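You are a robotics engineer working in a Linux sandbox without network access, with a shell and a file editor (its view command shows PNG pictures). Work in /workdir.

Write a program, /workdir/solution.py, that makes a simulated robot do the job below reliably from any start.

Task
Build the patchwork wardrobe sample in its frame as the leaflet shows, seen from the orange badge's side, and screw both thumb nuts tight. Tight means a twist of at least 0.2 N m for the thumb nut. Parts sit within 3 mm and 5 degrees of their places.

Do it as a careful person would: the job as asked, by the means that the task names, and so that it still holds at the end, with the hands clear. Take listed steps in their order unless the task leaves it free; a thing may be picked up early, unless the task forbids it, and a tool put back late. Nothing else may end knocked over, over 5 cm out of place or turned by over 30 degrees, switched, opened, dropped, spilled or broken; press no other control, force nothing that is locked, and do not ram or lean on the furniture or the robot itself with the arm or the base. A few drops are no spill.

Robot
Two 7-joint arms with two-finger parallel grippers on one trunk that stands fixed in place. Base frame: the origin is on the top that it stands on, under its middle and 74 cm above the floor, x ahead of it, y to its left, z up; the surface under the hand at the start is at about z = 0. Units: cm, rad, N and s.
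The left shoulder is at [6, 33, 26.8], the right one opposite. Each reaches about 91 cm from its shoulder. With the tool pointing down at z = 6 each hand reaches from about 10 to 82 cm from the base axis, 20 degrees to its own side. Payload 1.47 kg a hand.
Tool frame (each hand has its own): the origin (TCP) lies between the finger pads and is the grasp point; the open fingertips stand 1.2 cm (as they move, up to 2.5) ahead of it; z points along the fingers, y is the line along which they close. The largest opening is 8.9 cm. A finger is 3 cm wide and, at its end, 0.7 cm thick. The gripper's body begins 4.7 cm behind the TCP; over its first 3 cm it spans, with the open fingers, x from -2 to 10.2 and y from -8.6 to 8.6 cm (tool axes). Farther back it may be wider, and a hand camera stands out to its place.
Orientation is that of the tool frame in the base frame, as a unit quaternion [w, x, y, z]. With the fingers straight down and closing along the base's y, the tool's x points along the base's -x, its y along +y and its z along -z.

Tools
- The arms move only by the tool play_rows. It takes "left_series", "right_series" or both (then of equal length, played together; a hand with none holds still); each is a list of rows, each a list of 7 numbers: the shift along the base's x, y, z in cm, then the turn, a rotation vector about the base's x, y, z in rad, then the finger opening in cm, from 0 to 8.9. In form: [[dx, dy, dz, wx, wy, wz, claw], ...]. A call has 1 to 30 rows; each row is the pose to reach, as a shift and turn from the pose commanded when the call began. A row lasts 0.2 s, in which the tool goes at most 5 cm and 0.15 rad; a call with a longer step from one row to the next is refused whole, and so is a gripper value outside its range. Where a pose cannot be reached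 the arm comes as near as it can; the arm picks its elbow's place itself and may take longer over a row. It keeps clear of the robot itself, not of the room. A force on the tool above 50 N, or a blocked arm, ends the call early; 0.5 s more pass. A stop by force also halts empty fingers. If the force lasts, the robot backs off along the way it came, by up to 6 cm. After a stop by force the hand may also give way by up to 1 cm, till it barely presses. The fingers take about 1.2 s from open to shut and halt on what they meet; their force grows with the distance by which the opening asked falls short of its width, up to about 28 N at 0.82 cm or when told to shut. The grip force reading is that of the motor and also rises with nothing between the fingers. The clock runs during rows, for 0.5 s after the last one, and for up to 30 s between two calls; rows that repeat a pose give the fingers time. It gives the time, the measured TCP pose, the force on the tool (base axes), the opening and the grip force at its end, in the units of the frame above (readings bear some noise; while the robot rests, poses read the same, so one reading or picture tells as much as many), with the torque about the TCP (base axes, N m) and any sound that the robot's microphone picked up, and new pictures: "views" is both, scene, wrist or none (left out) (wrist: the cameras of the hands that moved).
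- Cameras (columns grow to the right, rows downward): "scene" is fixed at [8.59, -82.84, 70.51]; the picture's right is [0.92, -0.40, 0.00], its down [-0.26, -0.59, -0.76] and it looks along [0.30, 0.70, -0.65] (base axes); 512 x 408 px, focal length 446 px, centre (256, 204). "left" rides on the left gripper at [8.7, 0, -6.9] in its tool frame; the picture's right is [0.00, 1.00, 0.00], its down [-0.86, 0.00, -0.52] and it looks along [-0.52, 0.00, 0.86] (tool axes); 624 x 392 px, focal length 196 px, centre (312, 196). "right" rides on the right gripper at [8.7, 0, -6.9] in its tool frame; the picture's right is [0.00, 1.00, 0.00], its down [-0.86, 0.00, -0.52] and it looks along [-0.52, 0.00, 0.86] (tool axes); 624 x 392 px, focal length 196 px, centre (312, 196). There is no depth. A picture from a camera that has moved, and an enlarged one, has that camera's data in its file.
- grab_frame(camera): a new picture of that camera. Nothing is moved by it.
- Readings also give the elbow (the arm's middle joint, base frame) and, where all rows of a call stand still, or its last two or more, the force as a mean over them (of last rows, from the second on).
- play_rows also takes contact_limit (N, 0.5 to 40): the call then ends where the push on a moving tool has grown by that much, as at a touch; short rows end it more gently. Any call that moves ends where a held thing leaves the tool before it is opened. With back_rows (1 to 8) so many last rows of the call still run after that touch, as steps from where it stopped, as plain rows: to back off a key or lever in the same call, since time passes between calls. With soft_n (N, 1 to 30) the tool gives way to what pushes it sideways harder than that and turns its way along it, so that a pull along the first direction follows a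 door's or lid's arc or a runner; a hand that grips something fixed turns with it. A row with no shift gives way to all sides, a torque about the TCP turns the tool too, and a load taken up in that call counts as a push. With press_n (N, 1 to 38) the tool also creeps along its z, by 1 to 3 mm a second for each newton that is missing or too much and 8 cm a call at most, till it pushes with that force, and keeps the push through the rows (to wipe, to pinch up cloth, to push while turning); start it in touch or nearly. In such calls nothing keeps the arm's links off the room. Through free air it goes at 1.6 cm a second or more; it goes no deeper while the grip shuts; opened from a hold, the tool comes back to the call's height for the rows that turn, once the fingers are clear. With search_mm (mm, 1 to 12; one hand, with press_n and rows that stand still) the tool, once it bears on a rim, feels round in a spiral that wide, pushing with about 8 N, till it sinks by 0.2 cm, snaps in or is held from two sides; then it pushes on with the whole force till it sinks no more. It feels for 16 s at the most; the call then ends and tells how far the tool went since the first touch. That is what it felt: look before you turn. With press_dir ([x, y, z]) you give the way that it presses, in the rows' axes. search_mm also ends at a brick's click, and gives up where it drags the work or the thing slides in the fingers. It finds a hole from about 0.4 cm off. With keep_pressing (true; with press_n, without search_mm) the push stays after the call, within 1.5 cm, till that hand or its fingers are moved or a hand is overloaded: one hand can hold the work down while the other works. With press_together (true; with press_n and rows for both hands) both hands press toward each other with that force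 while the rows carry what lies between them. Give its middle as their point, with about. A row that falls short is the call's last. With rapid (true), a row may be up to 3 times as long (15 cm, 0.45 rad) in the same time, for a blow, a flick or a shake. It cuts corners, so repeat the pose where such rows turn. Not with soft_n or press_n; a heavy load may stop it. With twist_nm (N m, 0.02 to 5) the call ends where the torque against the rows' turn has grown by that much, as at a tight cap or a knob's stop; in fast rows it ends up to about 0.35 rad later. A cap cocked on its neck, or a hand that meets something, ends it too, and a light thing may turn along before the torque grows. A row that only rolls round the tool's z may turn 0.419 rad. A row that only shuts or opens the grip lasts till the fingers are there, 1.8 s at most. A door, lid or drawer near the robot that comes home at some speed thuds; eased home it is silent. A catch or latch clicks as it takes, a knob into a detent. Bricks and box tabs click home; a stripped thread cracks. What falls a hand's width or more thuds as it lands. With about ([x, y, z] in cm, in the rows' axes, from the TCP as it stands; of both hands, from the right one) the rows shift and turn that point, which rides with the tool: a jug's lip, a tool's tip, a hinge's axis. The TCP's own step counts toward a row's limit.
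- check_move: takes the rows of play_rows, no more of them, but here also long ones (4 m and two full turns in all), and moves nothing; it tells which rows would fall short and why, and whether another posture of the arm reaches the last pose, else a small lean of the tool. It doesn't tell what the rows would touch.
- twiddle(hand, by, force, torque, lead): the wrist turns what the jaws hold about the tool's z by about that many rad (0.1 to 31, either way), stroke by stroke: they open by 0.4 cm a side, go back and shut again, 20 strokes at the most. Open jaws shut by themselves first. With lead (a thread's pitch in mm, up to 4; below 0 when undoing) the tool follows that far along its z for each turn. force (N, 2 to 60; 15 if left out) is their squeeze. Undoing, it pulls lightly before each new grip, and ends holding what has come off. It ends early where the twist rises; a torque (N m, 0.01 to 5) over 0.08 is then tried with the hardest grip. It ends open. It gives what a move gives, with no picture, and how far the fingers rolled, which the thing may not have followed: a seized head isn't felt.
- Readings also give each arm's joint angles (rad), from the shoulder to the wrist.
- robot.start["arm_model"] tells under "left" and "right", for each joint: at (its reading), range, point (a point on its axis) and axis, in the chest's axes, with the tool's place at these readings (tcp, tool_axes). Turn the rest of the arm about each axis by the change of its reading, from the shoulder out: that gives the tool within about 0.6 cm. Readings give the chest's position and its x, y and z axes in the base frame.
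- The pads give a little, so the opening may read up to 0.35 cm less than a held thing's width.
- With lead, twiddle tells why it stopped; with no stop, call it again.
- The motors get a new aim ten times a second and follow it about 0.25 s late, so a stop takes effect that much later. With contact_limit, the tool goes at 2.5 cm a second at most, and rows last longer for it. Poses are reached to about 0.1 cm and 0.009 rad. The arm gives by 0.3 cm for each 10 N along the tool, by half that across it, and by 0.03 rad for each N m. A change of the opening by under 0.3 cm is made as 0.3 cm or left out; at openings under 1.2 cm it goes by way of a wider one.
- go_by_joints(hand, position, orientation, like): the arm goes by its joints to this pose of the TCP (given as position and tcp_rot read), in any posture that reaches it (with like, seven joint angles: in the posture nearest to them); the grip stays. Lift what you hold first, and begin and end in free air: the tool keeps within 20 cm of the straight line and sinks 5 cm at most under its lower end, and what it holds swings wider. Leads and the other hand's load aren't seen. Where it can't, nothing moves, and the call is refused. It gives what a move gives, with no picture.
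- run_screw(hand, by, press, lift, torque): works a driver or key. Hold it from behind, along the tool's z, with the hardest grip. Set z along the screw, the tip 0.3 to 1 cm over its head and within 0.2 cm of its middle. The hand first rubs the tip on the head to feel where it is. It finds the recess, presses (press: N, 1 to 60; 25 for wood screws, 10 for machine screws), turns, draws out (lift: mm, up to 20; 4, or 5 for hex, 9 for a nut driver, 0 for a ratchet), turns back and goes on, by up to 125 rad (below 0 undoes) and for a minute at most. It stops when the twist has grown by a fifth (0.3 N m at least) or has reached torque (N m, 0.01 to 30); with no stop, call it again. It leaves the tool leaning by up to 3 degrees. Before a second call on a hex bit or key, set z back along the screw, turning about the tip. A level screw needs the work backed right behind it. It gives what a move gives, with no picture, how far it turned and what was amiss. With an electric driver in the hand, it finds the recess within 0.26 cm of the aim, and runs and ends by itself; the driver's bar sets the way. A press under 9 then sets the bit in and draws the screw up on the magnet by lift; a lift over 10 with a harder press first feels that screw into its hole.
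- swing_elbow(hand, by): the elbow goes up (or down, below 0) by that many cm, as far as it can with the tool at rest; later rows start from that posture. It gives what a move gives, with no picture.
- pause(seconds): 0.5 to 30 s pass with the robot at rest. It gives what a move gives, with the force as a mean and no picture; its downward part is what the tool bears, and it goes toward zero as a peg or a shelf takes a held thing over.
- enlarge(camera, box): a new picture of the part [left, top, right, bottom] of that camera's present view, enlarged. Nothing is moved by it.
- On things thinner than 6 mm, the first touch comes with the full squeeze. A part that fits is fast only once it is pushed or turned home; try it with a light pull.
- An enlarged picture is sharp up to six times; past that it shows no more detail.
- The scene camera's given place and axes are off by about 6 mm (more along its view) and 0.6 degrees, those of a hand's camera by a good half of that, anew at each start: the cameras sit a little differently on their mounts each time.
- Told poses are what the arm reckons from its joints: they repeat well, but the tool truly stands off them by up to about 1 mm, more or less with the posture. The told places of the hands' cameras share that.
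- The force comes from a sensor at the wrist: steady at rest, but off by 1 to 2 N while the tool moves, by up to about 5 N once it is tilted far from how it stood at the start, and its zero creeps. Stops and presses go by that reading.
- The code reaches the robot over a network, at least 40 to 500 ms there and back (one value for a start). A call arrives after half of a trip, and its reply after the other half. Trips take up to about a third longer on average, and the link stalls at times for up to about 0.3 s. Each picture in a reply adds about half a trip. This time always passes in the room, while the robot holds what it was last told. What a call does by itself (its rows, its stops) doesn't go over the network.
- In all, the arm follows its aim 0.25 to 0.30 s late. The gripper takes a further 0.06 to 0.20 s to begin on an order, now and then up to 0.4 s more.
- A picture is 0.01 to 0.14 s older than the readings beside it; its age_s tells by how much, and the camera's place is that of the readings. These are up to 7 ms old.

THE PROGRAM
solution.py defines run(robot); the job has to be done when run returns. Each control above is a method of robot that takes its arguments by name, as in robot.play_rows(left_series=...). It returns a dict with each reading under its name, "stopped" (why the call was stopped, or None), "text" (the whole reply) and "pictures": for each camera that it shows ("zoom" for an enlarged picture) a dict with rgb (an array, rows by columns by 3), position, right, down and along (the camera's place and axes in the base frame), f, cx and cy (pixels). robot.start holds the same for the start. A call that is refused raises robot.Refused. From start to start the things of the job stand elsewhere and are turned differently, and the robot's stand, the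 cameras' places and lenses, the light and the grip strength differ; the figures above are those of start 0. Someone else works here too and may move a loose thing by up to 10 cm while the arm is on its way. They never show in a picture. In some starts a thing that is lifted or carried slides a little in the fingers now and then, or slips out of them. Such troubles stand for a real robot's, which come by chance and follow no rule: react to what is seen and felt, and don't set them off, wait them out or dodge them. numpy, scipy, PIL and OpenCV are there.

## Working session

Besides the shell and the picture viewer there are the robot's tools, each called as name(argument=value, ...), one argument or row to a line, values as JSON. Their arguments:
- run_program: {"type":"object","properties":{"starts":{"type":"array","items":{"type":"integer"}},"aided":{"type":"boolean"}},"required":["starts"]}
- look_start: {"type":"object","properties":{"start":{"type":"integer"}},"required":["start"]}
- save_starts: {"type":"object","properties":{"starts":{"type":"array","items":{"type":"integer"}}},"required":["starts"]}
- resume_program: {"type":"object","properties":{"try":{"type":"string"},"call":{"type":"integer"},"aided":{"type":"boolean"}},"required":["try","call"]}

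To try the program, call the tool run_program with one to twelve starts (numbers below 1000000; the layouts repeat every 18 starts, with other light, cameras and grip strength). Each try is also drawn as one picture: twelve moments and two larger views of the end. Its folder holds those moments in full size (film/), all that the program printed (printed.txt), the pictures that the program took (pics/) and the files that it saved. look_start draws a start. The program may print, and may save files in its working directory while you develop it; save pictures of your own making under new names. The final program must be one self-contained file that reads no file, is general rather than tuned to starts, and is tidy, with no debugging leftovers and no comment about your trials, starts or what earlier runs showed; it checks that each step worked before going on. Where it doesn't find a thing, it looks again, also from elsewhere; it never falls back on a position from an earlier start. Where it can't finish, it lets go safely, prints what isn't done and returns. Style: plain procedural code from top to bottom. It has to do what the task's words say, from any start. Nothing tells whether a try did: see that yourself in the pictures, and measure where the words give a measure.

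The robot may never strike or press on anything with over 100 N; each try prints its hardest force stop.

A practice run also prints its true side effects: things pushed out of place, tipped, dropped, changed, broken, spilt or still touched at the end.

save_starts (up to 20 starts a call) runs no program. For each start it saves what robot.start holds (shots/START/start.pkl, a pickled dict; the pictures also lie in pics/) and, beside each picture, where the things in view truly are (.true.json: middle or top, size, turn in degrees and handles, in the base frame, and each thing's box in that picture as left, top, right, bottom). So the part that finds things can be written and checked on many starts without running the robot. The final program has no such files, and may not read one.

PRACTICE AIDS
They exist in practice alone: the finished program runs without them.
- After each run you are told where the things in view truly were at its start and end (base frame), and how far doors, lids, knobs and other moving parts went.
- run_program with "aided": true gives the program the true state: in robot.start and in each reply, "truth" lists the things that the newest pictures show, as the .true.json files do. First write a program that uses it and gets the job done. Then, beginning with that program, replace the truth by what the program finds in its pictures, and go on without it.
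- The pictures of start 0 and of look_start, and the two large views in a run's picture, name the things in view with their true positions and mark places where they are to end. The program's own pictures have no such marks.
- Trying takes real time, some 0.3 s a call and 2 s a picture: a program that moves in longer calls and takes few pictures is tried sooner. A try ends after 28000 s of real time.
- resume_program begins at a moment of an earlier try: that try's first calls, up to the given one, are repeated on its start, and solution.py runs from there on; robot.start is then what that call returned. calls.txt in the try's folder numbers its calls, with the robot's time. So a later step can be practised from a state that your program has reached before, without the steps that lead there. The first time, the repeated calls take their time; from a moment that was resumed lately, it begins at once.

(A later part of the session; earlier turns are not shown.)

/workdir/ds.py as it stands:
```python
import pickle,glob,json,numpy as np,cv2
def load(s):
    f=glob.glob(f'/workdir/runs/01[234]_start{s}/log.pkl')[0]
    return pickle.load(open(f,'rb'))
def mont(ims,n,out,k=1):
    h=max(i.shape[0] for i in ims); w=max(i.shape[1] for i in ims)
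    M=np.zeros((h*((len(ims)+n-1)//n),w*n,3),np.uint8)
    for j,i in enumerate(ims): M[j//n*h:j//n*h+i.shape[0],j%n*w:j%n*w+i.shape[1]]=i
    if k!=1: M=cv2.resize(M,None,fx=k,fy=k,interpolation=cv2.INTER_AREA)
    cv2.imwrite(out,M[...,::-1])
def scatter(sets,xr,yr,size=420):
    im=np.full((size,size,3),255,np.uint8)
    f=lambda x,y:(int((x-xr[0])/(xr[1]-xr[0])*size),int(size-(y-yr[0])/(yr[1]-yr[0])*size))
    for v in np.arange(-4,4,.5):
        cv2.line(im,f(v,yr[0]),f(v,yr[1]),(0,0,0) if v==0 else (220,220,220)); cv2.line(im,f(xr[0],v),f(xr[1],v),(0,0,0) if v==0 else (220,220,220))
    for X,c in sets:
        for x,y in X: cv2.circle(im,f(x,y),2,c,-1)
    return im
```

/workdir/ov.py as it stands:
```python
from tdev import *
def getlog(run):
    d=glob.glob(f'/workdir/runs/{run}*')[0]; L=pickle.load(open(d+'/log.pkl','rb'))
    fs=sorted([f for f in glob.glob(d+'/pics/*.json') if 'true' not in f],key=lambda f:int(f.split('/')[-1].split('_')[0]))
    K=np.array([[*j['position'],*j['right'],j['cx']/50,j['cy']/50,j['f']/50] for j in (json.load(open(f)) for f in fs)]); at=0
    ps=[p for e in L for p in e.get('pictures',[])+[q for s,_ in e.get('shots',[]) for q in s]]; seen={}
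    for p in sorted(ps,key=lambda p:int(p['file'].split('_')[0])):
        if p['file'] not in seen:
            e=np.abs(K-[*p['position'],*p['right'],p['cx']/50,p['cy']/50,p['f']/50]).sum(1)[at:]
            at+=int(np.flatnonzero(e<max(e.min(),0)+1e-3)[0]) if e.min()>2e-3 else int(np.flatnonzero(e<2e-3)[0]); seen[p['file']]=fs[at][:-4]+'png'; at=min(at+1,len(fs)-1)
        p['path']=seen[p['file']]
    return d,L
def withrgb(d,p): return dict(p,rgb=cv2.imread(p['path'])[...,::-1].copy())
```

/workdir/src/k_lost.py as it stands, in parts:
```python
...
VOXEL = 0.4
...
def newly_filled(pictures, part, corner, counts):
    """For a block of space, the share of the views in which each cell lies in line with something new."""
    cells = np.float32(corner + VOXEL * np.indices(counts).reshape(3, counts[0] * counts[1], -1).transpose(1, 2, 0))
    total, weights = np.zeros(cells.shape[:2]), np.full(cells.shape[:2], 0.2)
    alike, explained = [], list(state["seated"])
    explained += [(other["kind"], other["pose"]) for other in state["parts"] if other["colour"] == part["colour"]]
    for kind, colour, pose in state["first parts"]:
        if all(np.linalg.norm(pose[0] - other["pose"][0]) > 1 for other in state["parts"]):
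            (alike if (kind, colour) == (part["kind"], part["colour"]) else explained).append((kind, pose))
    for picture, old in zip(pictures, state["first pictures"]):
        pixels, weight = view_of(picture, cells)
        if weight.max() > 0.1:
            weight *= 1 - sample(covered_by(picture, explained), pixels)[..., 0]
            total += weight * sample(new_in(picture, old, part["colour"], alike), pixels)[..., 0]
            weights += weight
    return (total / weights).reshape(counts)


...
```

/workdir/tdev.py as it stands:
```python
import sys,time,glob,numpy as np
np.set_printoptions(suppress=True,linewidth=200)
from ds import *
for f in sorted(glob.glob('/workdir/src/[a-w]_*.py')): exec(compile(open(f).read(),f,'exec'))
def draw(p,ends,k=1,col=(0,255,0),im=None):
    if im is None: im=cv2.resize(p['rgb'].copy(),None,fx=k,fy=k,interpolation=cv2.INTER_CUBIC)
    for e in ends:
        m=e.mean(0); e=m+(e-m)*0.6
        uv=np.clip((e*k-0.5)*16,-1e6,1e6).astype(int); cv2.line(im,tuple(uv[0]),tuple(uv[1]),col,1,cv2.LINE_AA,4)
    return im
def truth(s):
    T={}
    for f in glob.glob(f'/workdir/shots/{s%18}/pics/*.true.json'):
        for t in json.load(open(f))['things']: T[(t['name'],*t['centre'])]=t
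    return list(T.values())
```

```bash
cd /workdir; cat src/m_right.py src/w_run.py src/x_dev.py src/y_drill.py
```

```text
# ---------------------------------------------------------------- setting a fallen part upright again

def grips_on_fallen(part, leans):
    """Grips over whichever faces of a part look up, at several places along them."""
    kind, grips = part["kind"], []
    for face in FACES.as_matrix().round():
        length, width, _ = np.abs(SIZE[kind] @ face)
        if (part["pose"][1] @ face)[2, 2] > 0.5 and (2 < width if kind == "nut" else width < 7.5):
            offsets = (0, 2.3, -2.3, 3.8, -3.8) if length > 10 else (0,)
            grips += [grip_on(kind, offset - 1.2 * np.sin(2 * lean) * (kind == "nut"), lean, 0, face, shallow)
                      for offset in offsets for lean in leans for shallow in (0, 0.3)]
    return grips


def meetings(way, step):
    """How the other hand can take a part over by its top: its grip, and the part's pose in the air; the best first."""
    giver, taker, kind = way["hand"], OTHER[way["hand"]], step[0]
    giving, found = posed(hand_shape(way["opening"]), way["holding"]), []
    faces = [np.diag(signs) for signs in ([1, 1, 1], [-1, -1, 1], [1, -1, -1], [-1, 1, -1])]
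    for face, offset in product(faces[:2], [0]) if kind == "stile" else product(faces, [1.2, -1.2, 2.3, -2.3]):
        grip = grip_on(kind, offset, face=face)
        one, other = way["holding"][1][:, 2], grip["holding"][1][:, 2]
        room = min(cdist(giving, posed(hand_shape(grip["opening"]), backed(grip["holding"], back))).min()
                   for back in (0, 3, 6))
        if abs(one @ other) > 0.6 or room < 1.2:
            continue
        across, down = ((one + s * other) / np.linalg.norm(one + s * other) for s in (-1, 1))
        for yaw, place in product((0, 0.4, -0.4), ([28, 0, 36], [36, 0, 38])):
            side = heading(yaw - SIDE[giver] * np.pi / 2)
            axes = np.column_stack([side, -UP, np.cross(side, -UP)]) @ [across, down, np.cross(across, down)]
            pose = place - axes @ (way["holding"][0] + grip["holding"][0]) / 2, axes
            tools = (giver, compose(pose, way["holding"])), (taker, compose(pose, grip["holding"]))
            if all(in_reach(hand, *tool) for hand, tool in tools):
                cost = sum(strain(hand, tool) + 0.1 * wrist_roll(hand, *tool) ** 2 for hand, tool in tools)
                taken = dict(grip_on(kind, offset), hand=taker, part=way["part"], step=step)
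                found.append((cost + 2 / min(room, 3) + grip["cost"], grip, taken, pose))
    return [option[1:] for option in sorted(found, key=lambda option: option[0])]


def stile_seats(way):
    """The free sockets that a hand can bring a stile to, each with its step."""
    return [(step, seat) for step in next_steps() for seat in seats(way["hand"], step)
            if all(in_reach(way["hand"], *pose) for pose in before_seat(way, seat))]


def plan_hand_over(step, part):
    """A plan to take a lying part as it lies and to pass it to the other hand, or None."""
    grips = [grip for grip in grips_on_fallen(part, (0, 0.3, -0.3)) if step[0] != "nut" and not grip["by_top"]]
    for way in ways_to_take(part, grips)[:30]:
        options = meetings(way, step)
        if options and (step[0] != "stile" or stile_seats(options[0][1])) and can_take(way):
            return dict(way, step=step, then=hand_over)
    return None


def hand_over(plan):
    """Holds the part up for the other hand, which takes it by its top and brings it on."""
    giver, taker, kind = plan["hand"], OTHER[plan["hand"]], plan["step"][0]
    relax(taker)
    for grip, taken, pose in meetings(plan, plan["step"]):
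        take = compose(pose, grip["holding"])
        if can_carry(tool_for(pose)):
            carry(tool_for(pose))
            if can_follow(taker, route(taker, state["aim"][taker], backed(take, HOVER), 33.0) + [take]):
                break
    else:
        raise Trouble("the hands cannot meet")
    state["claw"][taker] = grip["opening"] + 0.6
    travel(taker, backed(take, HOVER))
    check_grip()
    pictures, tip = zoom_pictures(taker, corners_of(kind, pose, 1.5)), backed(measured(giver), 0.5 - FINGERTIP)
    sags = [compose(compose(tip, (0 * UP, turn([0, sag, 0]))), compose(inverse(tip), pose))
            for sag in (0, 0.1, -0.1, 0.2, -0.2)]
    fits = [fit_pose(pictures, kind, guess, 0.5, 0.04) for guess in sags]
    seen, share = max(fits, key=lambda fit: fit[1])
    print("! OVER", kind, ((seen[0] - pose[0]) @ pose[1]).round(2), turn_vector(pose[1].T @ seen[1]).round(2), np.round([f[1] for f in fits], 2))  # DEV
    check(share > 0.4, f"the {kind} is not seen clearly in the other hand")
    take = compose(seen, grip["holding"])
    move(taker, *backed(take, 1.5 + GRIP_DEPTH[kind]))
    stopped = move(taker, *take, step=0.4, rest=1, contact_limit=6.0) or set_claw(taker, 0.0)
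    print("  over", stopped, state["reply"][taker + "_wrist_force"], state["reply"][giver + "_wrist_force"], finger_gap(taker))  # DEV
    if stopped or abs(finger_gap(taker) - grip["width"]) > 0.4:
        set_claw(taker, grip["opening"] + 0.6)
        move(taker, *backed(take, HOVER))
        raise Trouble(f"the {taker} hand did not get hold of the {kind}")
    let_go(HOVER)
    state["held"] = dict(taken, pose=inverse(taken["holding"]))
    park(giver)
    if kind == "stile":
        for step, seat in stile_seats(taken):
            if can_carry(*before_seat(taken, seat)):
                return set_in(dict(taken, step=step, seat=seat))
        raise Trouble("the stile cannot be brought to a socket")
    return put_down(taken)


def laid_axes(way, lean=0.0):
    """The held part's axes when the tool leans by that much."""
    return turn([0, lean, 0]) @ pointing_down(0) @ way["holding"][1].T


def lay_down(plan):
    """Lays the held part on a handy spot; a nut is tipped as far toward upright as the hand can lean."""
    leans = sorted((0, 0.3, -0.3, 0.55, -0.55, 0.8, -0.8, 1.0, -1.0), key=lambda lean: -laid_axes(plan, lean)[2, 2])
    if plan["part"]["kind"] != "nut":
        leans = [max(leans, key=lambda lean: np.abs(laid_axes(plan, lean)[2]).max())]
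    poses = (pose for lean in leans for pose in islice(free_poses(plan["part"], laid_axes(plan, lean)), 150))
    pose = lower_onto_table(poses)
    state["lost"] = plan["part"], pose[0]


def plan_lay_down(step, part):
    """A plan to take a fallen part in any way and to lay it on a handy spot, or None."""
    def rank(way):
        return way["cost"] - 8 * (step[0] == "nut") * max(laid_axes(way, lean)[2, 2] for lean in (0.55, -1.0))

    leans = (0, 0.3, -0.3, 0.55, -0.55) + (0.8, -0.8) * (step[0] == "nut")
    ways = sorted(ways_to_take(part, grips_on_fallen(part, leans)), key=rank)
    return next((dict(way, step=step, then=lay_down) for way in ways if can_take(way)), None)


def pulls_on(part):
    """Shifts along the table, each with a price: low if it takes the part past its neighbours to an open, handy place."""
    boxes, points, pulls = obstacles(part), posed(part_shape(part["kind"]), part["pose"]), []
    wedged = min(clearance(points, boxes), 0)
    for length, angle in product((4.0, 8.0), np.arange(16) * np.pi / 8):
        pull = length * heading(angle)
        way = clearance(np.concatenate([points + share * pull for share in np.linspace(0.1, 1, 10)]), boxes)
        middle = points.mean(0) + pull
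        awkward = min(abs(polar(hand, middle)[0] - 42) for hand in HANDS) + 2 * max(18 - middle[0], 0)
        room = min(clearance(points + pull, boxes), 3) + 0.5 * open_table(points + pull).clip(0, 3).mean()
        pulls.append((6 * max(wedged - way - 0.1, 0) + 0.1 * awkward - room, pull))
    return sorted(pulls, key=lambda pull: pull[0])[:4]


def presses_on(part):
    """Poses in which the shut fingers bear on a part's upper face, each with a price."""
    size, (position, axes) = np.array(SIZE[part["kind"]]), part["pose"]
    face = max(FACES.as_matrix(), key=lambda face: (axes @ face)[2, 2])
    yaw = box_round(part["kind"], part["pose"])[1]
    for shift, bearing, lean in product(((0, 0), (0.3, 0), (-0.3, 0), (0, 0.3), (0, -0.3)),
                                        yaw + np.arange(8) * np.pi / 4, (0, 0.4, -0.4)):
        spot = position + axes @ ((face @ [*shift, 0.5] - UP / 2) * size)
        tool = pointing_down(bearing) @ turn([0, lean, 0])
        if spot[2] < 12:
            yield 2 * abs(lean) + any(shift), backed((spot + 1.5 * np.sign(lean) * tool[:, 0], tool), FINGERTIP)


def drag_out(parts):
    """Presses on one of these parts, which the fingers cannot get round, and draws it toward open table."""
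    options = []
    for part in parts:
        boxes, pulls = obstacles(part), pulls_on(part)
        for hand, (cost, pose) in product(HANDS, presses_on(part)):
            cost += cost_to_reach(hand, pose, 0.0, boxes) / 2 + cost_of_failures(hand, pose)
            options += [(cost + price + cost_to_reach(hand, shifted(pose, pull), 0.0, boxes) / 2, part, hand, pose, pull)
                        for price, pull in pulls if cost < np.inf]
    for cost, part, hand, pose, pull in sorted(options, key=lambda option: option[0])[:150]:
        park(OTHER[hand])
        there = route(hand, state["aim"][hand], backed(pose, HOVER), 33.0)
        if cost < np.inf and can_follow(hand, there + [pose, shifted(pose, pull)]):
            break
    else:
        raise Trouble(f"the {parts[0]['kind']} lies out of the fingers' reach")
    print("! DRAG", part["kind"], hand, pose[0].round(1), pull.round(1), round(cost, 1))  # DEV
    state["claw"][hand], state["lost"] = 0.0, (part, pose[0] + pull)
    state["failed"].append((hand, pose))
    travel(hand, backed(pose, HOVER))
    check(not move(hand, *backed(pose, 2.0), contact_limit=6.0), f"the hand met something on its way to the {part['kind']}")
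    descend(hand, pose, 3.0, 0.6)
    move(hand, state["aim"][hand][0] + pull, step=0.3, press_n=5.0, press_dir=[0.0, 0.0, -1.0])
    move(hand, *backed(measured(hand), HOVER))


# ---------------------------------------------------------------- the job

def get_ready():
    """Notes the start, and brings both hands up with their wrists away from their stops."""
    start = robot.start
    state.update({"reply": start, "held": None, "lost": None, "surveys": 0, "surveyed": False, "done": [], "seated": [],
                  "failed": [], "trying": None, "tries": 0, "far edge": 99.0,
                  "parts": [], "empty stands": [], "frame": {}, "aim": {}, "claw": {}, "mount": {}, "lens": {}})
    for hand in HANDS:
        state["aim"][hand], state["claw"][hand], state["mount"][hand] = measured(hand), WIDE_OPEN, np.zeros(6)
        state["lens"][hand] = {key: start["pictures"][hand][key] for key in ("f", "cx", "cy")}
    for hand in HANDS:
        position, axes = state["aim"][hand]
        move(hand, np.r_[position[:2], 38.0], turn(-0.4 * SIDE[hand] * start[hand + "_joint angles"][6] * UP) @ axes)


def steps_left():
    left = [step for steps in LEAFLET for step in steps]
    for step in state["done"]:
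        left.remove(step)
    return left


def missing_parts():
    """Kind and colour of the parts that are still to go in and whose places are not known."""
    known = Counter((part["kind"], part["colour"]) for part in state["parts"])
    return list((Counter(step[:2] for step in steps_left()) - known).elements())


def next_steps():
    """What is left to do of the leaflet's first unfinished step."""
    done = len(state["done"])
    for steps in LEAFLET:
        if done < len(steps):
            return [step for step in steps if step not in state["done"][len(state["done"]) - done:]]
        done -= len(steps)
    return []


def survey():
    """Looks over the table, each time from other places, for the frame and the missing parts."""
    shift = 0.12 * (state["surveys"] % 3)
    state["surveys"] += 1
    pictures = look_round(shift)
    badge = find_badge(pictures)
    check(badge or len(state["frame"]) == 2, "the badge was not found")
    if badge and (len(state["frame"]) < 2 or np.linalg.norm(in_frame("right", [-3, 0, 0])[0][:2] - badge[:2]) > 2):
        for hand in HANDS[::-1]:
            calibrate(hand, badge, pictures)
    map_table(pictures)
    find_parts(pictures, missing_parts())
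    missing = missing_parts()
    print("SURVEY missing", missing, [(p["kind"], round(float(p["score"]), 2)) for p in state["parts"][-3:]])  # DEV
    if "first pictures" not in state:
        state["first pictures"], state["first shift"] = pictures, shift
        state["first parts"] = [(part["kind"], part["colour"], part["pose"]) for part in state["parts"]]
    elif missing:
        state["lost"] = dict(kind=missing[0][0], colour=missing[0][1]), state["frame"]["right"][0]
    state["surveyed"] = True


def find_lost():
    part, near = state["lost"]
    forget(part)
    if not search(part, near):
        print(f"The {part['kind']} was not found again.")
    state["lost"] = None


def make_plan(steps):
    """The simplest plan that brings a part of these steps nearer to its seat, or None."""
    plan = plan_direct(steps)
    for planner, step in product((plan_detour, plan_hand_over, plan_lay_down), steps):
        for part in parts_for(step):
            if plan is None and (planner is plan_detour or part["rest"] == "fallen"):
                plan = planner(step, part)
    return plan


def do_one(steps):
    """Brings one part of these steps into the frame, or at least into a handier place."""
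    for hand in HANDS:
        relax(hand)
    plan = make_plan(steps)
    if plan is None:
        parts = [part for step in steps for part in parts_for(step) if part["rest"] != "stand"]
        check(parts, "no part for the next step is at hand")
        drag_out(parts)
        return
    print("!" * (plan["part"]["rest"] == "fallen") + "PLAN", plan["step"], plan["hand"], plan["part"]["pose"][0].round(1), round(plan["cost"], 1), plan["then"].__name__, state["reply"]["time"])  # DEV
    state["trying"] = plan["hand"], pick_pose(plan)
    if aim_at(plan):
        pick_up(plan)
        plan["then"](plan)


def draw_back():
    """After a mishap: takes the hands straight up, with what they hold clear of the grooves, then in from the other arm."""
    held = state["held"]
    hang = SIZE[held["part"]["kind"]][2] if held and held["part"]["kind"] in BARS else 0
    for hand in HANDS:
        position = state["aim"][hand][0]
        if held and held["hand"] == hand and state["lost"]:
            state["lost"] = held["part"], position
        move(hand, np.r_[position[:2], max(min(28.5 + hang, highest(polar(hand, position)[0])), position[2])])
        position = state["aim"][hand][0]
        if polar(OTHER[hand], position)[0] < 30 or np.hypot(*position[:2]) < 20:
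            move(hand, position + [8, 8 * SIDE[hand], 0])


def set_aside():
    """Frees the hand after a mishap: a stile goes into an empty stand, anything else onto the table."""
    def find_stand():
        carry(tool_for(shifted(stand, 8 * UP)))
        measure_held([state["aim"][held["hand"]]])
        return stand

    held = state["held"]
    park(OTHER[held["hand"]])
    if not holds_part():
        let_go(0)
    elif not held["by_top"]:
        lay_down(held)
    elif held["part"]["kind"] != "stile":
        put_down(held)
    else:
        stands = [(number, compose(pose, (0 * UP, turn(turned * UP))))
                  for number, pose in enumerate(state["empty stands"]) for turned in (0, np.pi)]
        stands = [(number, pose) for number, pose in stands
                  if in_reach(held["hand"], *tool_for(pose)) and can_carry(tool_for(shifted(pose, 8 * UP)), tool_for(pose))]
        check(stands, "no empty stand is in reach")
        number, stand = stands[-1]
        feel_in(find_stand, 3.5, 0.15)
        let_go(HOVER)
        state["parts"].append(dict(held["part"], pose=state["empty stands"].pop(number), rest="stand"))
        state["lost"] = None


def run(the_robot):
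    global robot
    robot = the_robot
    get_ready()
    while next_steps() and state["tries"] < 25:
        state["trying"], state["tries"] = None, state["tries"] + 1
        try:
            if state["held"]:
                set_aside()
            elif state["lost"]:
                find_lost()
            elif not state["surveyed"]:
                survey()
            else:
                do_one(next_steps())
        except (Trouble, robot.Refused) as trouble:
            print("Mishap:", trouble)
            if not state["lost"] and not state["held"]:
                state["surveyed"] = False
            state["failed"] += [state["trying"]] * bool(state["trying"])
            draw_back()
    for hand in HANDS:
        park(hand)
    print("left", len(steps_left()), steps_left()[:2])


# ---- DEV harness
import pickle, copy, traceback
np.set_printoptions(suppress=True, linewidth=200)
LOG, SHOTS, TEXT, BRIEF, HOOK = [], [], [], [], []


class Counting:
    def __init__(self, r):
        self.r, self.n, self.start, self.Refused = r, 0, r.start, r.Refused

    def __getattr__(self, name):
        def call(**k):
            self.n += 1
            reply = getattr(self.r, name)(**k)
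            why = reply.get("stopped") or ""
            if "limit at" in why or "blocked" in why:
                h = k.get("hand") or ("left" if "left_series" in k else "right")
                print("!HIT", [f.name for f in traceback.extract_stack()[-6:-1]][::-1], h, reply[h + "_position"], why[20:80], reply[h + "_elbow"])
            for key, p in (reply.get("pictures") or {}).items():
                p["file"] = f"{self.n:03d}_{key}"
            return reply
        return call


def _slim(x):
    if isinstance(x, dict):
        return {k: _slim(v) for k, v in x.items() if k not in ("rgb", "pictures", "choices", "then")}
    if isinstance(x, (list, tuple)):
        return type(x)(_slim(v) for v in x)
    return x


def _state(full=False):
    return _slim({k: v for k, v in state.items() if full or k not in ("free spots", "bare", "room", "first pictures")})


_print, _run, _zoom, _get_ready = print, run, zoom_pictures, get_ready


def print(*a, end="\n"):
    line = " ".join(str(x) for x in a)
    TEXT.append(f"[{robot.n}] " + line + end)
    if line != "Mishap: injected" and line.startswith(("Mishap", "left", "Trace", "Not done", "Done", "The ", "!")) or line.startswith("SURVEY missing [("):
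        BRIEF.append(f"[{robot.n}] " + line[:1100 if line.startswith("Trace") else 170 if line.startswith("!HIT") else 100])


def zoom_pictures(*a, **k):
    pictures = _zoom(*a, **k)
    SHOTS.append((_slim(pictures), {"reply": _slim(state["reply"])}))
    return pictures


def _logged(f, tag=None, full=False):
    def g(*a):
        entry = dict(tag=tag or f.__name__, args=_slim(a), call=robot.n, state=_state(full))
        if f.__name__ in ("find_parts", "newly_filled", "best_fit"):
            entry["pictures"] = entry["args"][0]
        n = len(SHOTS)
        try:
            return f(*a)
        finally:
            if not full:
                entry["shots"] = SHOTS[n:]
            LOG.append(entry)
    g.__name__ = f.__name__
    return g


measure_part, measure_held, measure_frame, is_seated, hand_over, best_fit = map(_logged, (measure_part, measure_held, measure_frame, is_seated, hand_over, best_fit))
find_parts, newly_filled = _logged(find_parts, None, True), _logged(newly_filled, None, True)
do_one, find_lost, set_aside = (_logged(f, "step", True) for f in (do_one, find_lost, set_aside))


def get_ready():
    if robot.start["time"] < 1:
        return _get_ready()
    saved = pickle.load(open("/workdir/resume.pkl", "rb"))
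    state.update({"tries": 0}, **saved["state"])
    robot.n = saved["call"]
    for hook in HOOK:
        hook()


def run(r):
    try:
        _run(Counting(r))
    except SystemExit:
        pass
    except Exception:
        print("Trace", traceback.format_exc()[-1000:])
    open("dev.txt", "w").write("".join(TEXT))
    _print("\n".join(BRIEF))
    LOG.sort(key=lambda e: e["call"])
    pickle.dump(LOG, open("log.pkl", "wb"))


# ---- DEV drill: injected drops
RNG, DROPS, _as_rows, _play, FIRED = None, Counter(), as_rows, play, []
MODE = "MODE_X"
if MODE == "big":
    LEAFLET = [LEAFLET[0], LEAFLET[6], LEAFLET[7], *LEAFLET[1:6]]
    DROPS.update(stile=1, rail=1, nut=2); STOP = 5
elif MODE == "nut":
    LEAFLET = [LEAFLET[0], LEAFLET[6], LEAFLET[7], *LEAFLET[1:6]]
    DROPS.update(nut=2); STOP = 5
else:
    DROPS.update(tall=2, medium=2, low=1, strip=2); STOP = 11
DROPPED = set()


def as_rows(hand, poses):
    global RNG
    rows, held = _as_rows(hand, poses), state["held"]
    RNG = RNG or np.random.default_rng(int(robot.start["pictures"]["scene"]["rgb"].sum()))
    names = [f.name for f in traceback.extract_stack()]
    if held and held["hand"] == hand and "play" in names and len(rows) > 6 and held.get("then") and held["then"].__name__ == "set_in" \
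            and len(state["done"]) not in DROPPED and DROPS[held["part"]["kind"]] > 0 and "true_seat" not in names \
            and ("carry" in names and RNG.random() < 0.8 or "pick_up" in names and RNG.random() < 0.3):
        DROPS[held["part"]["kind"]] -= 1; DROPPED.add(len(state["done"]))
        k = int(RNG.integers(3, len(rows) - 2)); rows = rows[:k + 4]
        for row in rows[k:]: row[6] = held["width"] + 1.5
        FIRED.append(f"!INJECT {held['part']['kind']} {poses[k][0].round()}")
    return rows


def play(hand, poses, **options):
    if len(state["done"]) >= STOP: print("left: drill done"); raise SystemExit
    for first in range(0, len(poses), 30):
        stopped = _play(hand, poses[first:first + 30], **options)
        if FIRED: print(FIRED.pop()); raise Trouble("injected")
        if stopped: return stopped
```

run_program(
  starts=[72,73,76,78],
)

```text
start 72: the program ran to its end; ended at 294 s after 201 calls; force stops 0; side effects: none; picture: runs/026_start72/film.png
truly, at the start (base frame, cm): grooved stile middle [47.1, 47.2, 10.6], turned -84.0 degrees; grooved stile middle [33.2, -39.6, 10.6], turned -83.0 degrees; tall panel middle [43.2, 31.4, 4.0], turned -97.0 degrees; trim strip middle [26.2, 18.0, 0.6], turned -80.0 degrees; medium panel middle [30.3, -26.0, 2.8], turned -90.0 degrees; trim strip middle [23.0, -11.3, 0.6], turned -88.0 degrees; low panel middle [44.3, -31.1, 1.4], turned -100.0 degrees; medium panel middle [38.4, 32.0, 2.8], turned -97.0 degrees; trim strip middle [18.5, -15.2, 0.6], turned -93.0 degrees; tall panel middle [39.9, -26.0, 4.0], turned -90.0 degrees; trim strip middle [54.4, 18.9, 0.6], turned 4.0 degrees; low panel middle [9.9, 17.1, 1.4], turned 75.0 degrees; medium panel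 middle [33.7, 32.6, 2.8], turned -97.0 degrees; trim strip middle [23.4, 1.3, 0.6], turned 127.0 degrees; low panel middle [23.2, 52.0, 1.4], turned -175.0 degrees; tall panel middle [35.1, -26.0, 4.0], turned -90.0 degrees
truly, at the end (base frame, cm): grooved stile middle [26.6, -4.9, 2.3], turned -180.0 degrees; grooved stile middle [33.2, -39.6, 10.6], turned -83.0 degrees; tall panel middle [43.2, 31.4, 4.0], turned -97.0 degrees; trim strip middle [26.2, 18.0, 0.6], turned -80.0 degrees; medium panel middle [30.3, -26.0, 2.8], turned -90.0 degrees; trim strip middle [23.1, -11.4, 0.6], turned -88.0 degrees; low panel middle [44.3, -31.1, 1.4], turned -100.0 degrees; medium panel middle [38.4, 32.0, 2.8], turned -97.0 degrees; trim strip middle [18.5, -15.2, 0.6], turned -93.0 degrees; tall panel middle [39.9, -26.0, 4.0], turned -90.0 degrees; trim strip middle [54.4, 18.9, 0.6], turned 4.0 degrees; low panel middle [9.9, 17.1, 1.4], turned 75.0 degrees; medium panel middle [33.7, 32.6, 2.8], turned -97.0 degrees; trim strip middle [23.3, 1.3, 0.6], turned 127.0 degrees; low panel middle [23.2, 52.0, 1.4], turned -175.0 degrees; tall panel middle [35.1, -26.0, 4.0], turned -90.0 degrees
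[112] !INJECT stile [30. 10. 26.]
[188] ! SEARCH stile [26.9 -4.4  1.1] [-0. -1.  0.] 0.45
[201] ! SEARCH stile [25.5 -6.4  1. ] [-1.  0.  0.] 0.34
[201] Trace ^^^^^^^^^^^^
  File "solution.py", line 2015, in run
    find_lost()
    ~~~~~~~~~^^
  File "solution.py", line 2090, in g
    return f(*a)
  File "solution.py", line 1931, in find_lost
    if not search(part, near):
           ~~~~~~^^^^^^^^^^^^
  File "solution.py", line 1676, in search
    filled = newly_filled(pictures, part, corner, (int(2 * half / VOXEL),) * 2 + (int(22 / VOXEL),))
  File "solution.py", line 2090, in g
    return f(*a)
  File "solution.py", line 1542, in newly_filled
    weight *= 1 - sample(covered_by(picture, explained), pixels)[..., 0]
                  ~~~~~~^^^^^^^^^^^^^^^^^^^^^^^^^^^^^^^^^^^^^^^^
  File "solution.py", line 410, in sample
    values = cv2.remap(image, flat[..., 0], flat[..., 1], cv2.INTER_LINEAR, borderMode=cv2.BORDER_REPLICATE)
cv2.error: OpenCV(4.12.0) /io/opencv/modules/imgproc/src/imgwarp.cpp:1713: error: (-215:Assertion failed) dst.cols < SHRT_MAX && dst.rows < SHRT_MAX && src.cols < SHRT_MAX && src.rows < SHRT_MAX in function 'remap'

start 73: the program ran to its end; ended at 985 s after 446 calls; force stops 0; side effects: none; picture: runs/026_start73/film.png
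truly, at the start (base frame, cm): grooved stile middle [42.0, 41.2, 10.6], turned -85.0 degrees; grooved stile middle [23.4, -45.0, 10.6], turned -89.0 degrees; tall panel middle [33.8, 26.3, 4.0], turned -98.0 degrees; trim strip middle [12.0, -9.7, 0.6], turned 88.0 degrees; medium panel middle [21.2, -34.1, 2.8], turned -96.0 degrees; trim strip middle [8.8, 20.9, 0.6], turned -103.0 degrees; low panel middle [36.1, -42.2, 1.4], turned 89.0 degrees; medium panel middle [29.1, 27.0, 2.8], turned -98.0 degrees; trim strip middle [0.7, -16.5, 0.6], turned 7.0 degrees; tall panel middle [30.8, -35.1, 4.0], turned -96.0 degrees; trim strip middle [12.9, 4.5, 0.6], turned 114.0 degrees; low panel middle [18.7, 17.6, 1.4], turned 170.0 degrees; medium panel middle [24.3, 27.6, 2.8], turned -98.0 degrees; trim strip middle [21.3, -16.5, 0.6], turned 64.0 degrees; low panel middle [25.9, 53.5, 1.4], turned 43.0 degrees; trim strip middle [46.3, -9.1, 0.6], turned 67.0 degrees
truly, at the end (base frame, cm): grooved stile middle [35.5, 5.0, 11.6], turned -90.0 degrees; grooved stile middle [35.5, -7.0, 11.6], turned -90.0 degrees; tall panel middle [33.8, 26.3, 4.0], turned -98.0 degrees; trim strip middle [12.0, -9.7, 0.6], turned 88.0 degrees; medium panel middle [21.2, -34.1, 2.8], turned -96.0 degrees; trim strip middle [8.8, 20.9, 0.6], turned -103.0 degrees; low panel middle [36.1, -42.2, 1.4], turned 89.0 degrees; medium panel middle [29.1, 27.0, 2.8], turned -98.0 degrees; trim strip middle [0.7, -16.5, 0.6], turned 7.0 degrees; tall panel middle [30.8, -35.1, 4.0], turned -96.0 degrees; trim strip middle [12.9, 4.5, 0.6], turned 114.0 degrees; low panel middle [18.7, 17.6, 1.4], turned 170.0 degrees; medium panel middle [24.3, 27.6, 2.8], turned -98.0 degrees;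 trim strip middle [21.3, -16.5, 0.6], turned 64.0 degrees; low panel middle [25.9, 53.5, 1.4], turned 43.0 degrees; trim strip middle [46.3, -9.1, 0.6], turned 67.0 degrees
[107] !INJECT stile [42. 41. 22.]
[180] ! SEARCH stile [42.1 41.3 10.1] [-0. -0.  1.] 0.56
[194] ! SEARCH stile [42.1 41.3 10.2] [-0. -0.  1.] 0.61
[207] ! SEARCH stile [40.9 43.7 10.1] [0. 0. 1.] 0.28
[269] !INJECT rail [27. -2.  8.]
[344] ! SEARCH rail [27.2 -2.2  0.7] [-0.  0. -1.] 0.81
[446] left: drill done

start 76: the program ran to its end; ended at 1463 s after 1246 calls; force stops 0; side effects: none; picture: runs/026_start76/film.png
truly, at the start (base frame, cm): grooved stile middle [33.6, 34.6, 10.6], turned -102.0 degrees; grooved stile middle [47.9, -48.9, 10.6], turned -91.0 degrees; tall panel middle [44.2, 23.9, 4.0], turned -91.0 degrees; trim strip middle [24.0, 4.6, 0.6], turned 170.0 degrees; medium panel middle [35.0, -33.8, 2.8], turned -96.0 degrees; trim strip middle [23.9, -15.1, 0.6], turned -107.0 degrees; low panel middle [32.9, -59.7, 1.4], turned -150.0 degrees; medium panel middle [39.4, 24.0, 2.8], turned -91.0 degrees; trim strip middle [17.7, -16.7, 0.6], turned 103.0 degrees; tall panel middle [44.6, -34.8, 4.0], turned -96.0 degrees; trim strip middle [28.8, -4.5, 0.6], turned -96.0 degrees; low panel middle [25.3, 43.5, 1.4], turned 24.0 degrees; medium panel middle [34.6, 24.1, 2.8], turned -91.0 degrees; trim strip middle [18.9, 18.4, 0.6], turned -65.0 degrees; low panel middle [52.8, 21.3, 1.4], turned -93.0 degrees; trim strip middle [21.8, -35.0, 0.6], turned -131.0 degrees
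truly, at the end (base frame, cm): grooved stile middle [40.5, 0.0, 11.6], turned -90.0 degrees; grooved stile middle [40.5, -11.9, 11.6], turned -90.0 degrees; tall panel middle [44.2, 23.9, 4.0], turned -91.0 degrees; trim strip middle [24.0, 4.6, 0.6], turned 170.0 degrees; medium panel middle [35.0, -33.8, 2.8], turned -96.0 degrees; trim strip middle [23.9, -15.1, 0.6], turned -107.0 degrees; low panel middle [32.9, -59.7, 1.4], turned -150.0 degrees; medium panel middle [39.4, 24.0, 2.8], turned -91.0 degrees; trim strip middle [17.7, -16.7, 0.6], turned 103.0 degrees; tall panel middle [44.6, -34.8, 4.0], turned -96.0 degrees; trim strip middle [28.8, -4.5, 0.6], turned -96.0 degrees; low panel middle [25.3, 43.5, 1.4], turned 24.0 degrees; medium panel middle [34.6, 24.1, 2.8], turned -91.0 degrees; trim strip middle [18.9, 18.4, 0.6], turned -65.0 degrees; low panel middle [52.8, 21.3, 1.4], turned -93.0 degrees; trim strip middle [21.8, -35.0, 0.6], turned -131.0 degrees
[108] !INJECT stile [ 48. -49.  24.]
[182] ! SEARCH stile [ 48.  -49.   10.2] [-0. -0.  1.] 0.63
[195] ! SEARCH stile [ 45.6 -47.5  10.1] [-0.    0.01  1.  ] 0.25
[266] !INJECT rail [31. -6. 32.]
[339] ! SEARCH rail [38.2 -6.1  2.8] [ 0.09 -0.1  -0.99] 0.45
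[352] ! SEARCH rail [37.9 -5.1  3. ] [-0.01 -1.    0.02] 0.6
[366] ! SEARCH rail [ 38.5 -11.2   1.1] [-0. -1. -0.] 0.44
[369] ! DRAG rail left [38.3 -5.1  7. ] [-4.  0.  0.] -1.0
[446] ! SEARCH rail [38.2 -5.8  2.3] [ 0.   -0.01  1.  ] 0.73
[446] Mishap: the rail lies out of the fingers' reach
[522] Mishap: the frame was not seen clearly
[580] Mishap: the rail lies out of the fingers' reach
[657] Mishap: the frame was not seen clearly
[717] Mishap: the rail lies out of the fingers' reach
[777] Mishap: the rail lies out of the fingers' reach
[852] Mishap: the frame was not seen clearly
[928] Mishap: the frame was not seen clearly
[989] Mishap: the rail lies out of the fingers' reach
[1047] Mishap: the rail lies out of the fingers' reach
[1107] Mishap: the rail lies out of the fingers' reach
[1165] Mishap: the rail lies out of the fingers' reach
[1242] Mishap: the frame was not seen clearly
[1246] left 18 [('rail', 'metal', 0), ('nut', 'black', 1)]

start 78: the program ran to its end; ended at 350 s after 206 calls; force stops 0; side effects: none; picture: runs/026_start78/film.png
truly, at the start (base frame, cm): grooved stile middle [35.0, 37.1, 10.6], turned -73.0 degrees; grooved stile middle [39.7, -48.5, 10.6], turned -65.0 degrees; tall panel middle [47.9, 25.3, 4.0], turned -76.0 degrees; trim strip middle [12.4, 23.0, 0.6], turned -125.0 degrees; medium panel middle [26.0, -34.9, 2.8], turned -87.0 degrees; trim strip middle [19.3, -14.5, 0.6], turned -159.0 degrees; low panel middle [32.3, -58.9, 1.4], turned -45.0 degrees; medium panel middle [43.2, 24.2, 2.8], turned -76.0 degrees; tall panel middle [35.6, -34.4, 4.0], turned -87.0 degrees; trim strip middle [58.3, 1.1, 0.6], turned 46.0 degrees; low panel middle [33.9, 21.9, 2.0], turned -76.0 degrees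; medium panel middle [38.5, 23.0, 2.8], turned -76.0 degrees; trim strip middle [12.3, -3.9, 0.6], turned -21.0 degrees; low panel middle [29.2, 20.7, 2.0], turned -76.0 degrees; trim strip middle [52.5, -11.2, 0.6], turned -80.0 degrees; tall panel middle [30.8, -34.6, 4.0], turned -87.0 degrees
truly, at the end (base frame, cm): grooved stile middle [35.0, 37.1, 10.6], turned -73.0 degrees; grooved stile middle [44.1, -40.6, 1.3], turned -54.0 degrees; tall panel middle [47.9, 25.3, 4.0], turned -76.0 degrees; trim strip middle [12.4, 23.0, 0.6], turned -125.0 degrees; medium panel middle [25.9, -34.9, 2.8], turned -87.0 degrees; trim strip middle [19.3, -14.5, 0.6], turned -159.0 degrees; low panel middle [32.3, -58.9, 1.4], turned -45.0 degrees; medium panel middle [43.2, 24.2, 2.8], turned -76.0 degrees; tall panel middle [35.5, -34.3, 4.0], turned -86.0 degrees; trim strip middle [58.3, 1.1, 0.6], turned 46.0 degrees; low panel middle [33.9, 21.9, 2.0], turned -76.0 degrees; medium panel middle [38.5, 23.0, 2.8], turned -76.0 degrees; trim strip middle [12.3, -3.9, 0.6], turned -21.0 degrees; low panel middle [29.2, 20.7, 2.0], turned -76.0 degrees; trim strip middle [52.5, -11.2, 0.6], turned -80.0 degrees; tall panel middle [30.7, -34.6, 4.0], turned -87.0 degrees
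[107] !INJECT stile [ 39. -25.  46.]
[180] ! SEARCH stile [ 45.6 -38.8  10.2] [ 0. -0.  1.] 0.3
[193] ! SEARCH stile [ 48.6 -36.3  10.1] [-0.01  0.    1.  ] 0.33
[206] ! SEARCH stile [ 46.  -38.6  10.1] [0.   0.01 1.  ] 0.29
[206] Trace ^^^^^^^^^^^^
  File "solution.py", line 2015, in run
    find_lost()
    ~~~~~~~~~^^
  File "solution.py", line 2090, in g
    return f(*a)
  File "solution.py", line 1931, in find_lost
    if not search(part, near):
           ~~~~~~^^^^^^^^^^^^
  File "solution.py", line 1676, in search
    filled = newly_filled(pictures, part, corner, (int(2 * half / VOXEL),) * 2 + (int(22 / VOXEL),))
  File "solution.py", line 2090, in g
    return f(*a)
  File "solution.py", line 1542, in newly_filled
    weight *= 1 - sample(covered_by(picture, explained), pixels)[..., 0]
                  ~~~~~~^^^^^^^^^^^^^^^^^^^^^^^^^^^^^^^^^^^^^^^^
  File "solution.py", line 410, in sample
    values = cv2.remap(image, flat[..., 0], flat[..., 1], cv2.INTER_LINEAR, borderMode=cv2.BORDER_REPLICATE)
cv2.error: OpenCV(4.12.0) /io/opencv/modules/imgproc/src/imgwarp.cpp:1713: error: (-215:Assertion failed) dst.cols < SHRT_MAX && dst.rows < SHRT_MAX && src.cols < SHRT_MAX && src.rows < SHRT_MAX in function 'remap'
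```

```bash
cd /workdir
cat t24.py t25.py refit.py mkresume.py; ls runs/026_start78 runs/026_start78/film
```

```text
# replay logged searches:  t24.py RUN[:lo:hi]...
from ov import *
for r in sys.argv[1:]:
    r,lo,hi=(r.split(':')+[0,1e9])[:3] if ':' in r else (r,0,1e9)
    d,L=getlog(r); first=[withrgb(d,p) for p in [e for e in L if e['tag']=='find_parts'][0]['pictures']]
    for e in L:
        if not float(lo)<=e['call']<=float(hi): continue
        if e['tag']=='newly_filled':
            state.update(e['state']); state['first pictures']=first; S=[withrgb(d,p) for p in e['pictures']]; _,part,corner,counts=e['args']; t=time.time()
            C=likely_poses(part['kind'],newly_filled(S,part,corner,counts),corner); out=[]
            for s,p in C:
                if all(unlike(part['kind'],p,q)>3 for _,q in out) and len(out)<3: out.append((s,p))
            print(r[4:],e['call'],part['kind'],[(round(float(s),2),corners_of(part['kind'],p).mean(0).round(1).tolist()) for s,p in out])
        if e['tag']=='best_fit':
            P=[withrgb(d,p) for p in e['pictures']]; _,kind,G=e['args']
            pose,share=best_fit(P,kind,G); print('   ',e['call'],len(P),corners_of(kind,pose).mean(0).round(2),pose[1][2].round(2),round(share,2),end=' '); could_be(part,pose,P)
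# t25.py RUN CALL : shows the filled volume of a logged search and its candidates
from ov import *
d,L=getlog(sys.argv[1]); first=[withrgb(d,p) for p in [e for e in L if e['tag']=='find_parts'][0]['pictures']]
e=[e for e in L if e['tag']=='newly_filled' and e['call']>=int(sys.argv[2])][0]
state.update(e['state']); state['first pictures']=first; S=[withrgb(d,p) for p in e['pictures']]; _,part,corner,counts=e['args']
F=newly_filled(S,part,corner,counts); C=likely_poses(part['kind'],F,corner); out=[]
for s,p in C:
    if all(unlike(part['kind'],p,q)>3 for q in out) and len(out)<6: out.append(p); print(round(float(s),2),corners_of(part['kind'],p).mean(0).round(1))
ims=[cv2.resize(cv2.cvtColor(np.uint8(255*np.clip(x,0,1))[::-1,::-1],cv2.COLOR_GRAY2RGB),(392,392),interpolation=0) for x in (F[...,1],F.max(2))]
m=np.array([[float(v) for v in sys.argv[3:6]]]); p=max(S,key=lambda p:view_of(p,m)[1][0])
cv2.imwrite('/tmp/a.png',np.hstack(ims+[p['rgb']])[...,::-1]); print(corner)
# refit.py RUNS tag [call ...] : replays logged measurements with the present code; with calls, draws them to /tmp/a.png
from ov import *
import tdev,copy
def replay(d,e):
    shots=list(e['shots']); fits=[]
    def zp(*a,**k):
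        ps,st=shots.pop(0); state['reply']=st['reply']; return [withrgb(d,p) for p in ps]
    def fo(pictures,outline,*a,**k):
        r=fit_outline(pictures,outline,*a,**k); fits.append((r[1],[(p,project(p,outline(r[0],p))) for p in pictures])); return r
    state.update(copy.deepcopy(e['state'])); tdev.zoom_pictures=zp; tdev.fit_outline=fo
    tdev.play=tdev.move=lambda *a,**k:None
    try: getattr(tdev,e['tag'])(*copy.deepcopy(e['args']))
    except Trouble as t: print('TROUBLE',t)
    return max(fits,key=lambda f:f[0]) if fits else (0,[])
if __name__=='__main__':
    ims=[]; calls=[int(c) for c in sys.argv[3:]]
    for d in sorted(glob.glob(f'/workdir/runs/{sys.argv[1]}*')):
        for e in getlog(d.split('/')[-1])[1]:
            if 'shots' in e and sys.argv[2] in e['tag']+'.' and (not calls or e['call'] in calls):
                print(d[-8:],e['call'],end=' '); share,views=replay(d,e)
                for p,px in views if calls else []:
                    im=draw(p,px); cv2.putText(im,f"{e['call']} {share:.2f}",(3,18),0,.6,(255,255,0),2); ims.append(im)
    if ims: mont(ims,min(3,len(ims)),'/tmp/a.png',.75 if len(ims)>2 else 1)
# mkresume.py RUN [CALL]
from ov import *
d,L=getlog(sys.argv[1]); S=[e for e in L if e['tag']=='step']
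if len(sys.argv)<3: print([e['call'] for e in S])
else:
    e=[e for e in S if e['call']==int(sys.argv[2])][0]; st=e['state']
    if 'path' not in st['first pictures'][0]:
        st['first pictures']=[x for x in L if x['tag']=='find_parts'][0]['pictures']
    st['first pictures']=[withrgb(d,p) for p in st['first pictures']]
    pickle.dump(dict(call=e['call'],state=st),open('/workdir/resume.pkl','wb')); print(len(st['done']),'done')
runs/026_start78:
calls.txt
dev.txt
film
film.png
log.pkl
pics
printed.txt
solution.py

runs/026_start78/film:
00_0s.png
01_25s.png
02_47s.png
03_68s.png
04_95s.png
05_120s.png
06_152s.png
07_180s.png
08_211s.png
09_251s.png
10_294s.png
11_350s.png
```

View /workdir/runs/026_start78/film.png

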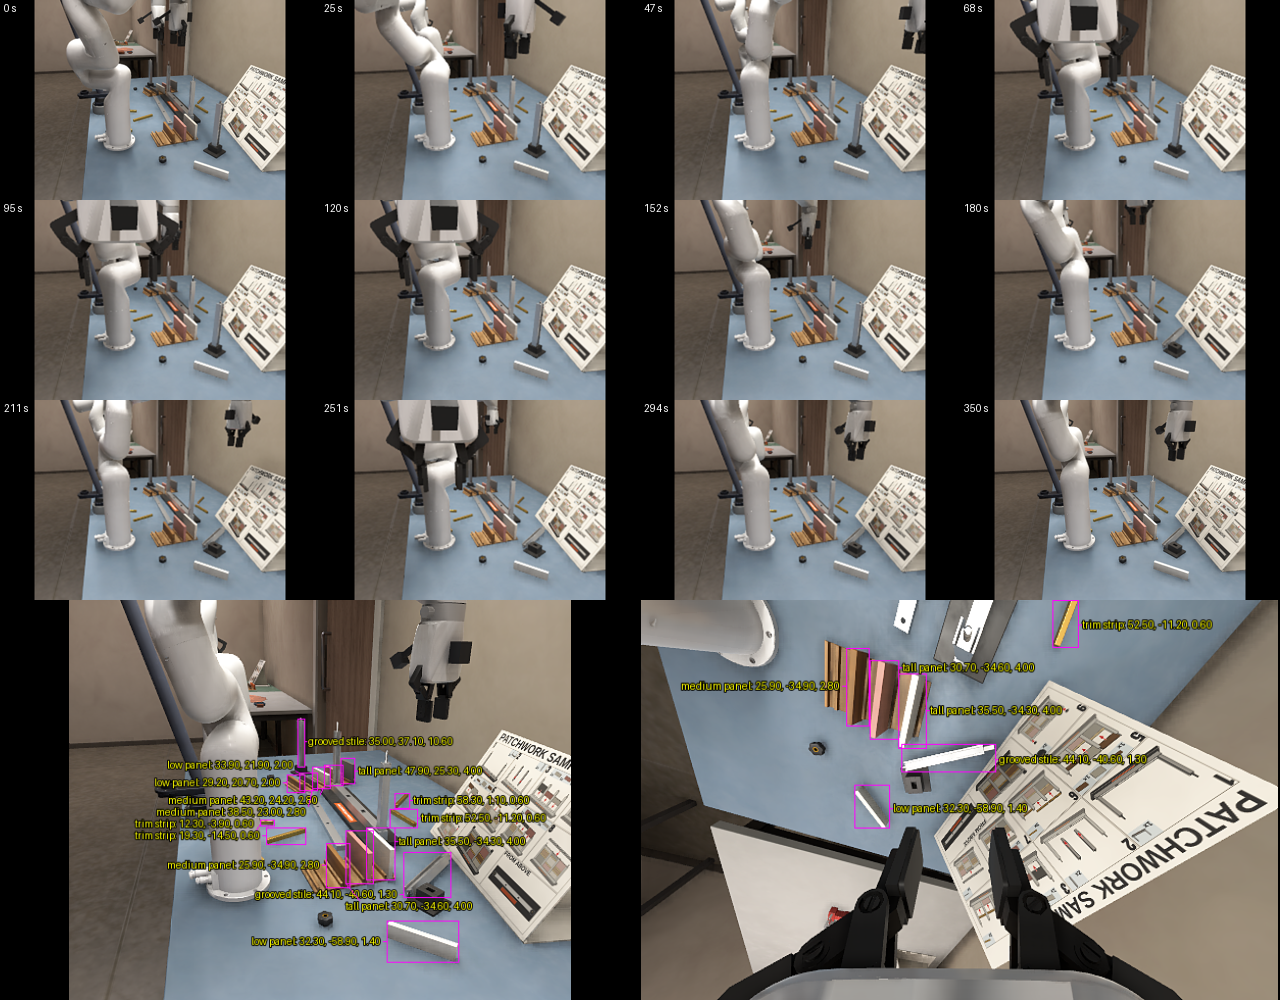

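```bash
cd /workdir; python3 - <<'E'
import re
p='src/k_lost.py'; s=open(p).read()
s=s.replace("cells = np.float32(corner + VOXEL * np.indices(counts).reshape(3, counts[0] * counts[1], -1).transpose(1, 2, 0))","cells = np.float32(corner + VOXEL * np.indices(counts).reshape(3, counts[0], -1).transpose(1, 2, 0))")
open(p,'w').write(s)
E
cat ov.py tdev.py | head -60; python3 t25.py 026_start78 100 44 -40 1
```

```text
from tdev import *
def getlog(run):
    d=glob.glob(f'/workdir/runs/{run}*')[0]; L=pickle.load(open(d+'/log.pkl','rb'))
    fs=sorted([f for f in glob.glob(d+'/pics/*.json') if 'true' not in f],key=lambda f:int(f.split('/')[-1].split('_')[0]))
    K=np.array([[*j['position'],*j['right'],j['cx']/50,j['cy']/50,j['f']/50] for j in (json.load(open(f)) for f in fs)]); at=0
    ps=[p for e in L for p in e.get('pictures',[])+[q for s,_ in e.get('shots',[]) for q in s]]; seen={}
    for p in sorted(ps,key=lambda p:int(p['file'].split('_')[0])):
        if p['file'] not in seen:
            e=np.abs(K-[*p['position'],*p['right'],p['cx']/50,p['cy']/50,p['f']/50]).sum(1)[at:]
            at+=int(np.flatnonzero(e<max(e.min(),0)+1e-3)[0]) if e.min()>2e-3 else int(np.flatnonzero(e<2e-3)[0]); seen[p['file']]=fs[at][:-4]+'png'; at=min(at+1,len(fs)-1)
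        p['path']=seen[p['file']]
    return d,L
def withrgb(d,p): return dict(p,rgb=cv2.imread(p['path'])[...,::-1].copy())
import sys,time,glob,numpy as np
np.set_printoptions(suppress=True,linewidth=200)
from ds import *
for f in sorted(glob.glob('/workdir/src/[a-w]_*.py')): exec(compile(open(f).read(),f,'exec'))
def draw(p,ends,k=1,col=(0,255,0),im=None):
    if im is None: im=cv2.resize(p['rgb'].copy(),None,fx=k,fy=k,interpolation=cv2.INTER_CUBIC)
    for e in ends:
        m=e.mean(0); e=m+(e-m)*0.6
        uv=np.clip((e*k-0.5)*16,-1e6,1e6).astype(int); cv2.line(im,tuple(uv[0]),tuple(uv[1]),col,1,cv2.LINE_AA,4)
    return im
def truth(s):
    T={}
    for f in glob.glob(f'/workdir/shots/{s%18}/pics/*.true.json'):
        for t in json.load(open(f))['things']: T[(t['name'],*t['centre'])]=t
    return list(T.values())
0.37 [ 45.4 -38.    9.2]
0.37 [ 46.7 -37.2   9.3]
0.35 [ 45.6 -38.2   8.6]
0.34 [ 48.  -36.3   9.3]
0.33 [ 49.8 -36.2   1.5]
0.33 [ 45.7 -38.7   1.4]
[ 10.78 -40.55   0.  ]
```

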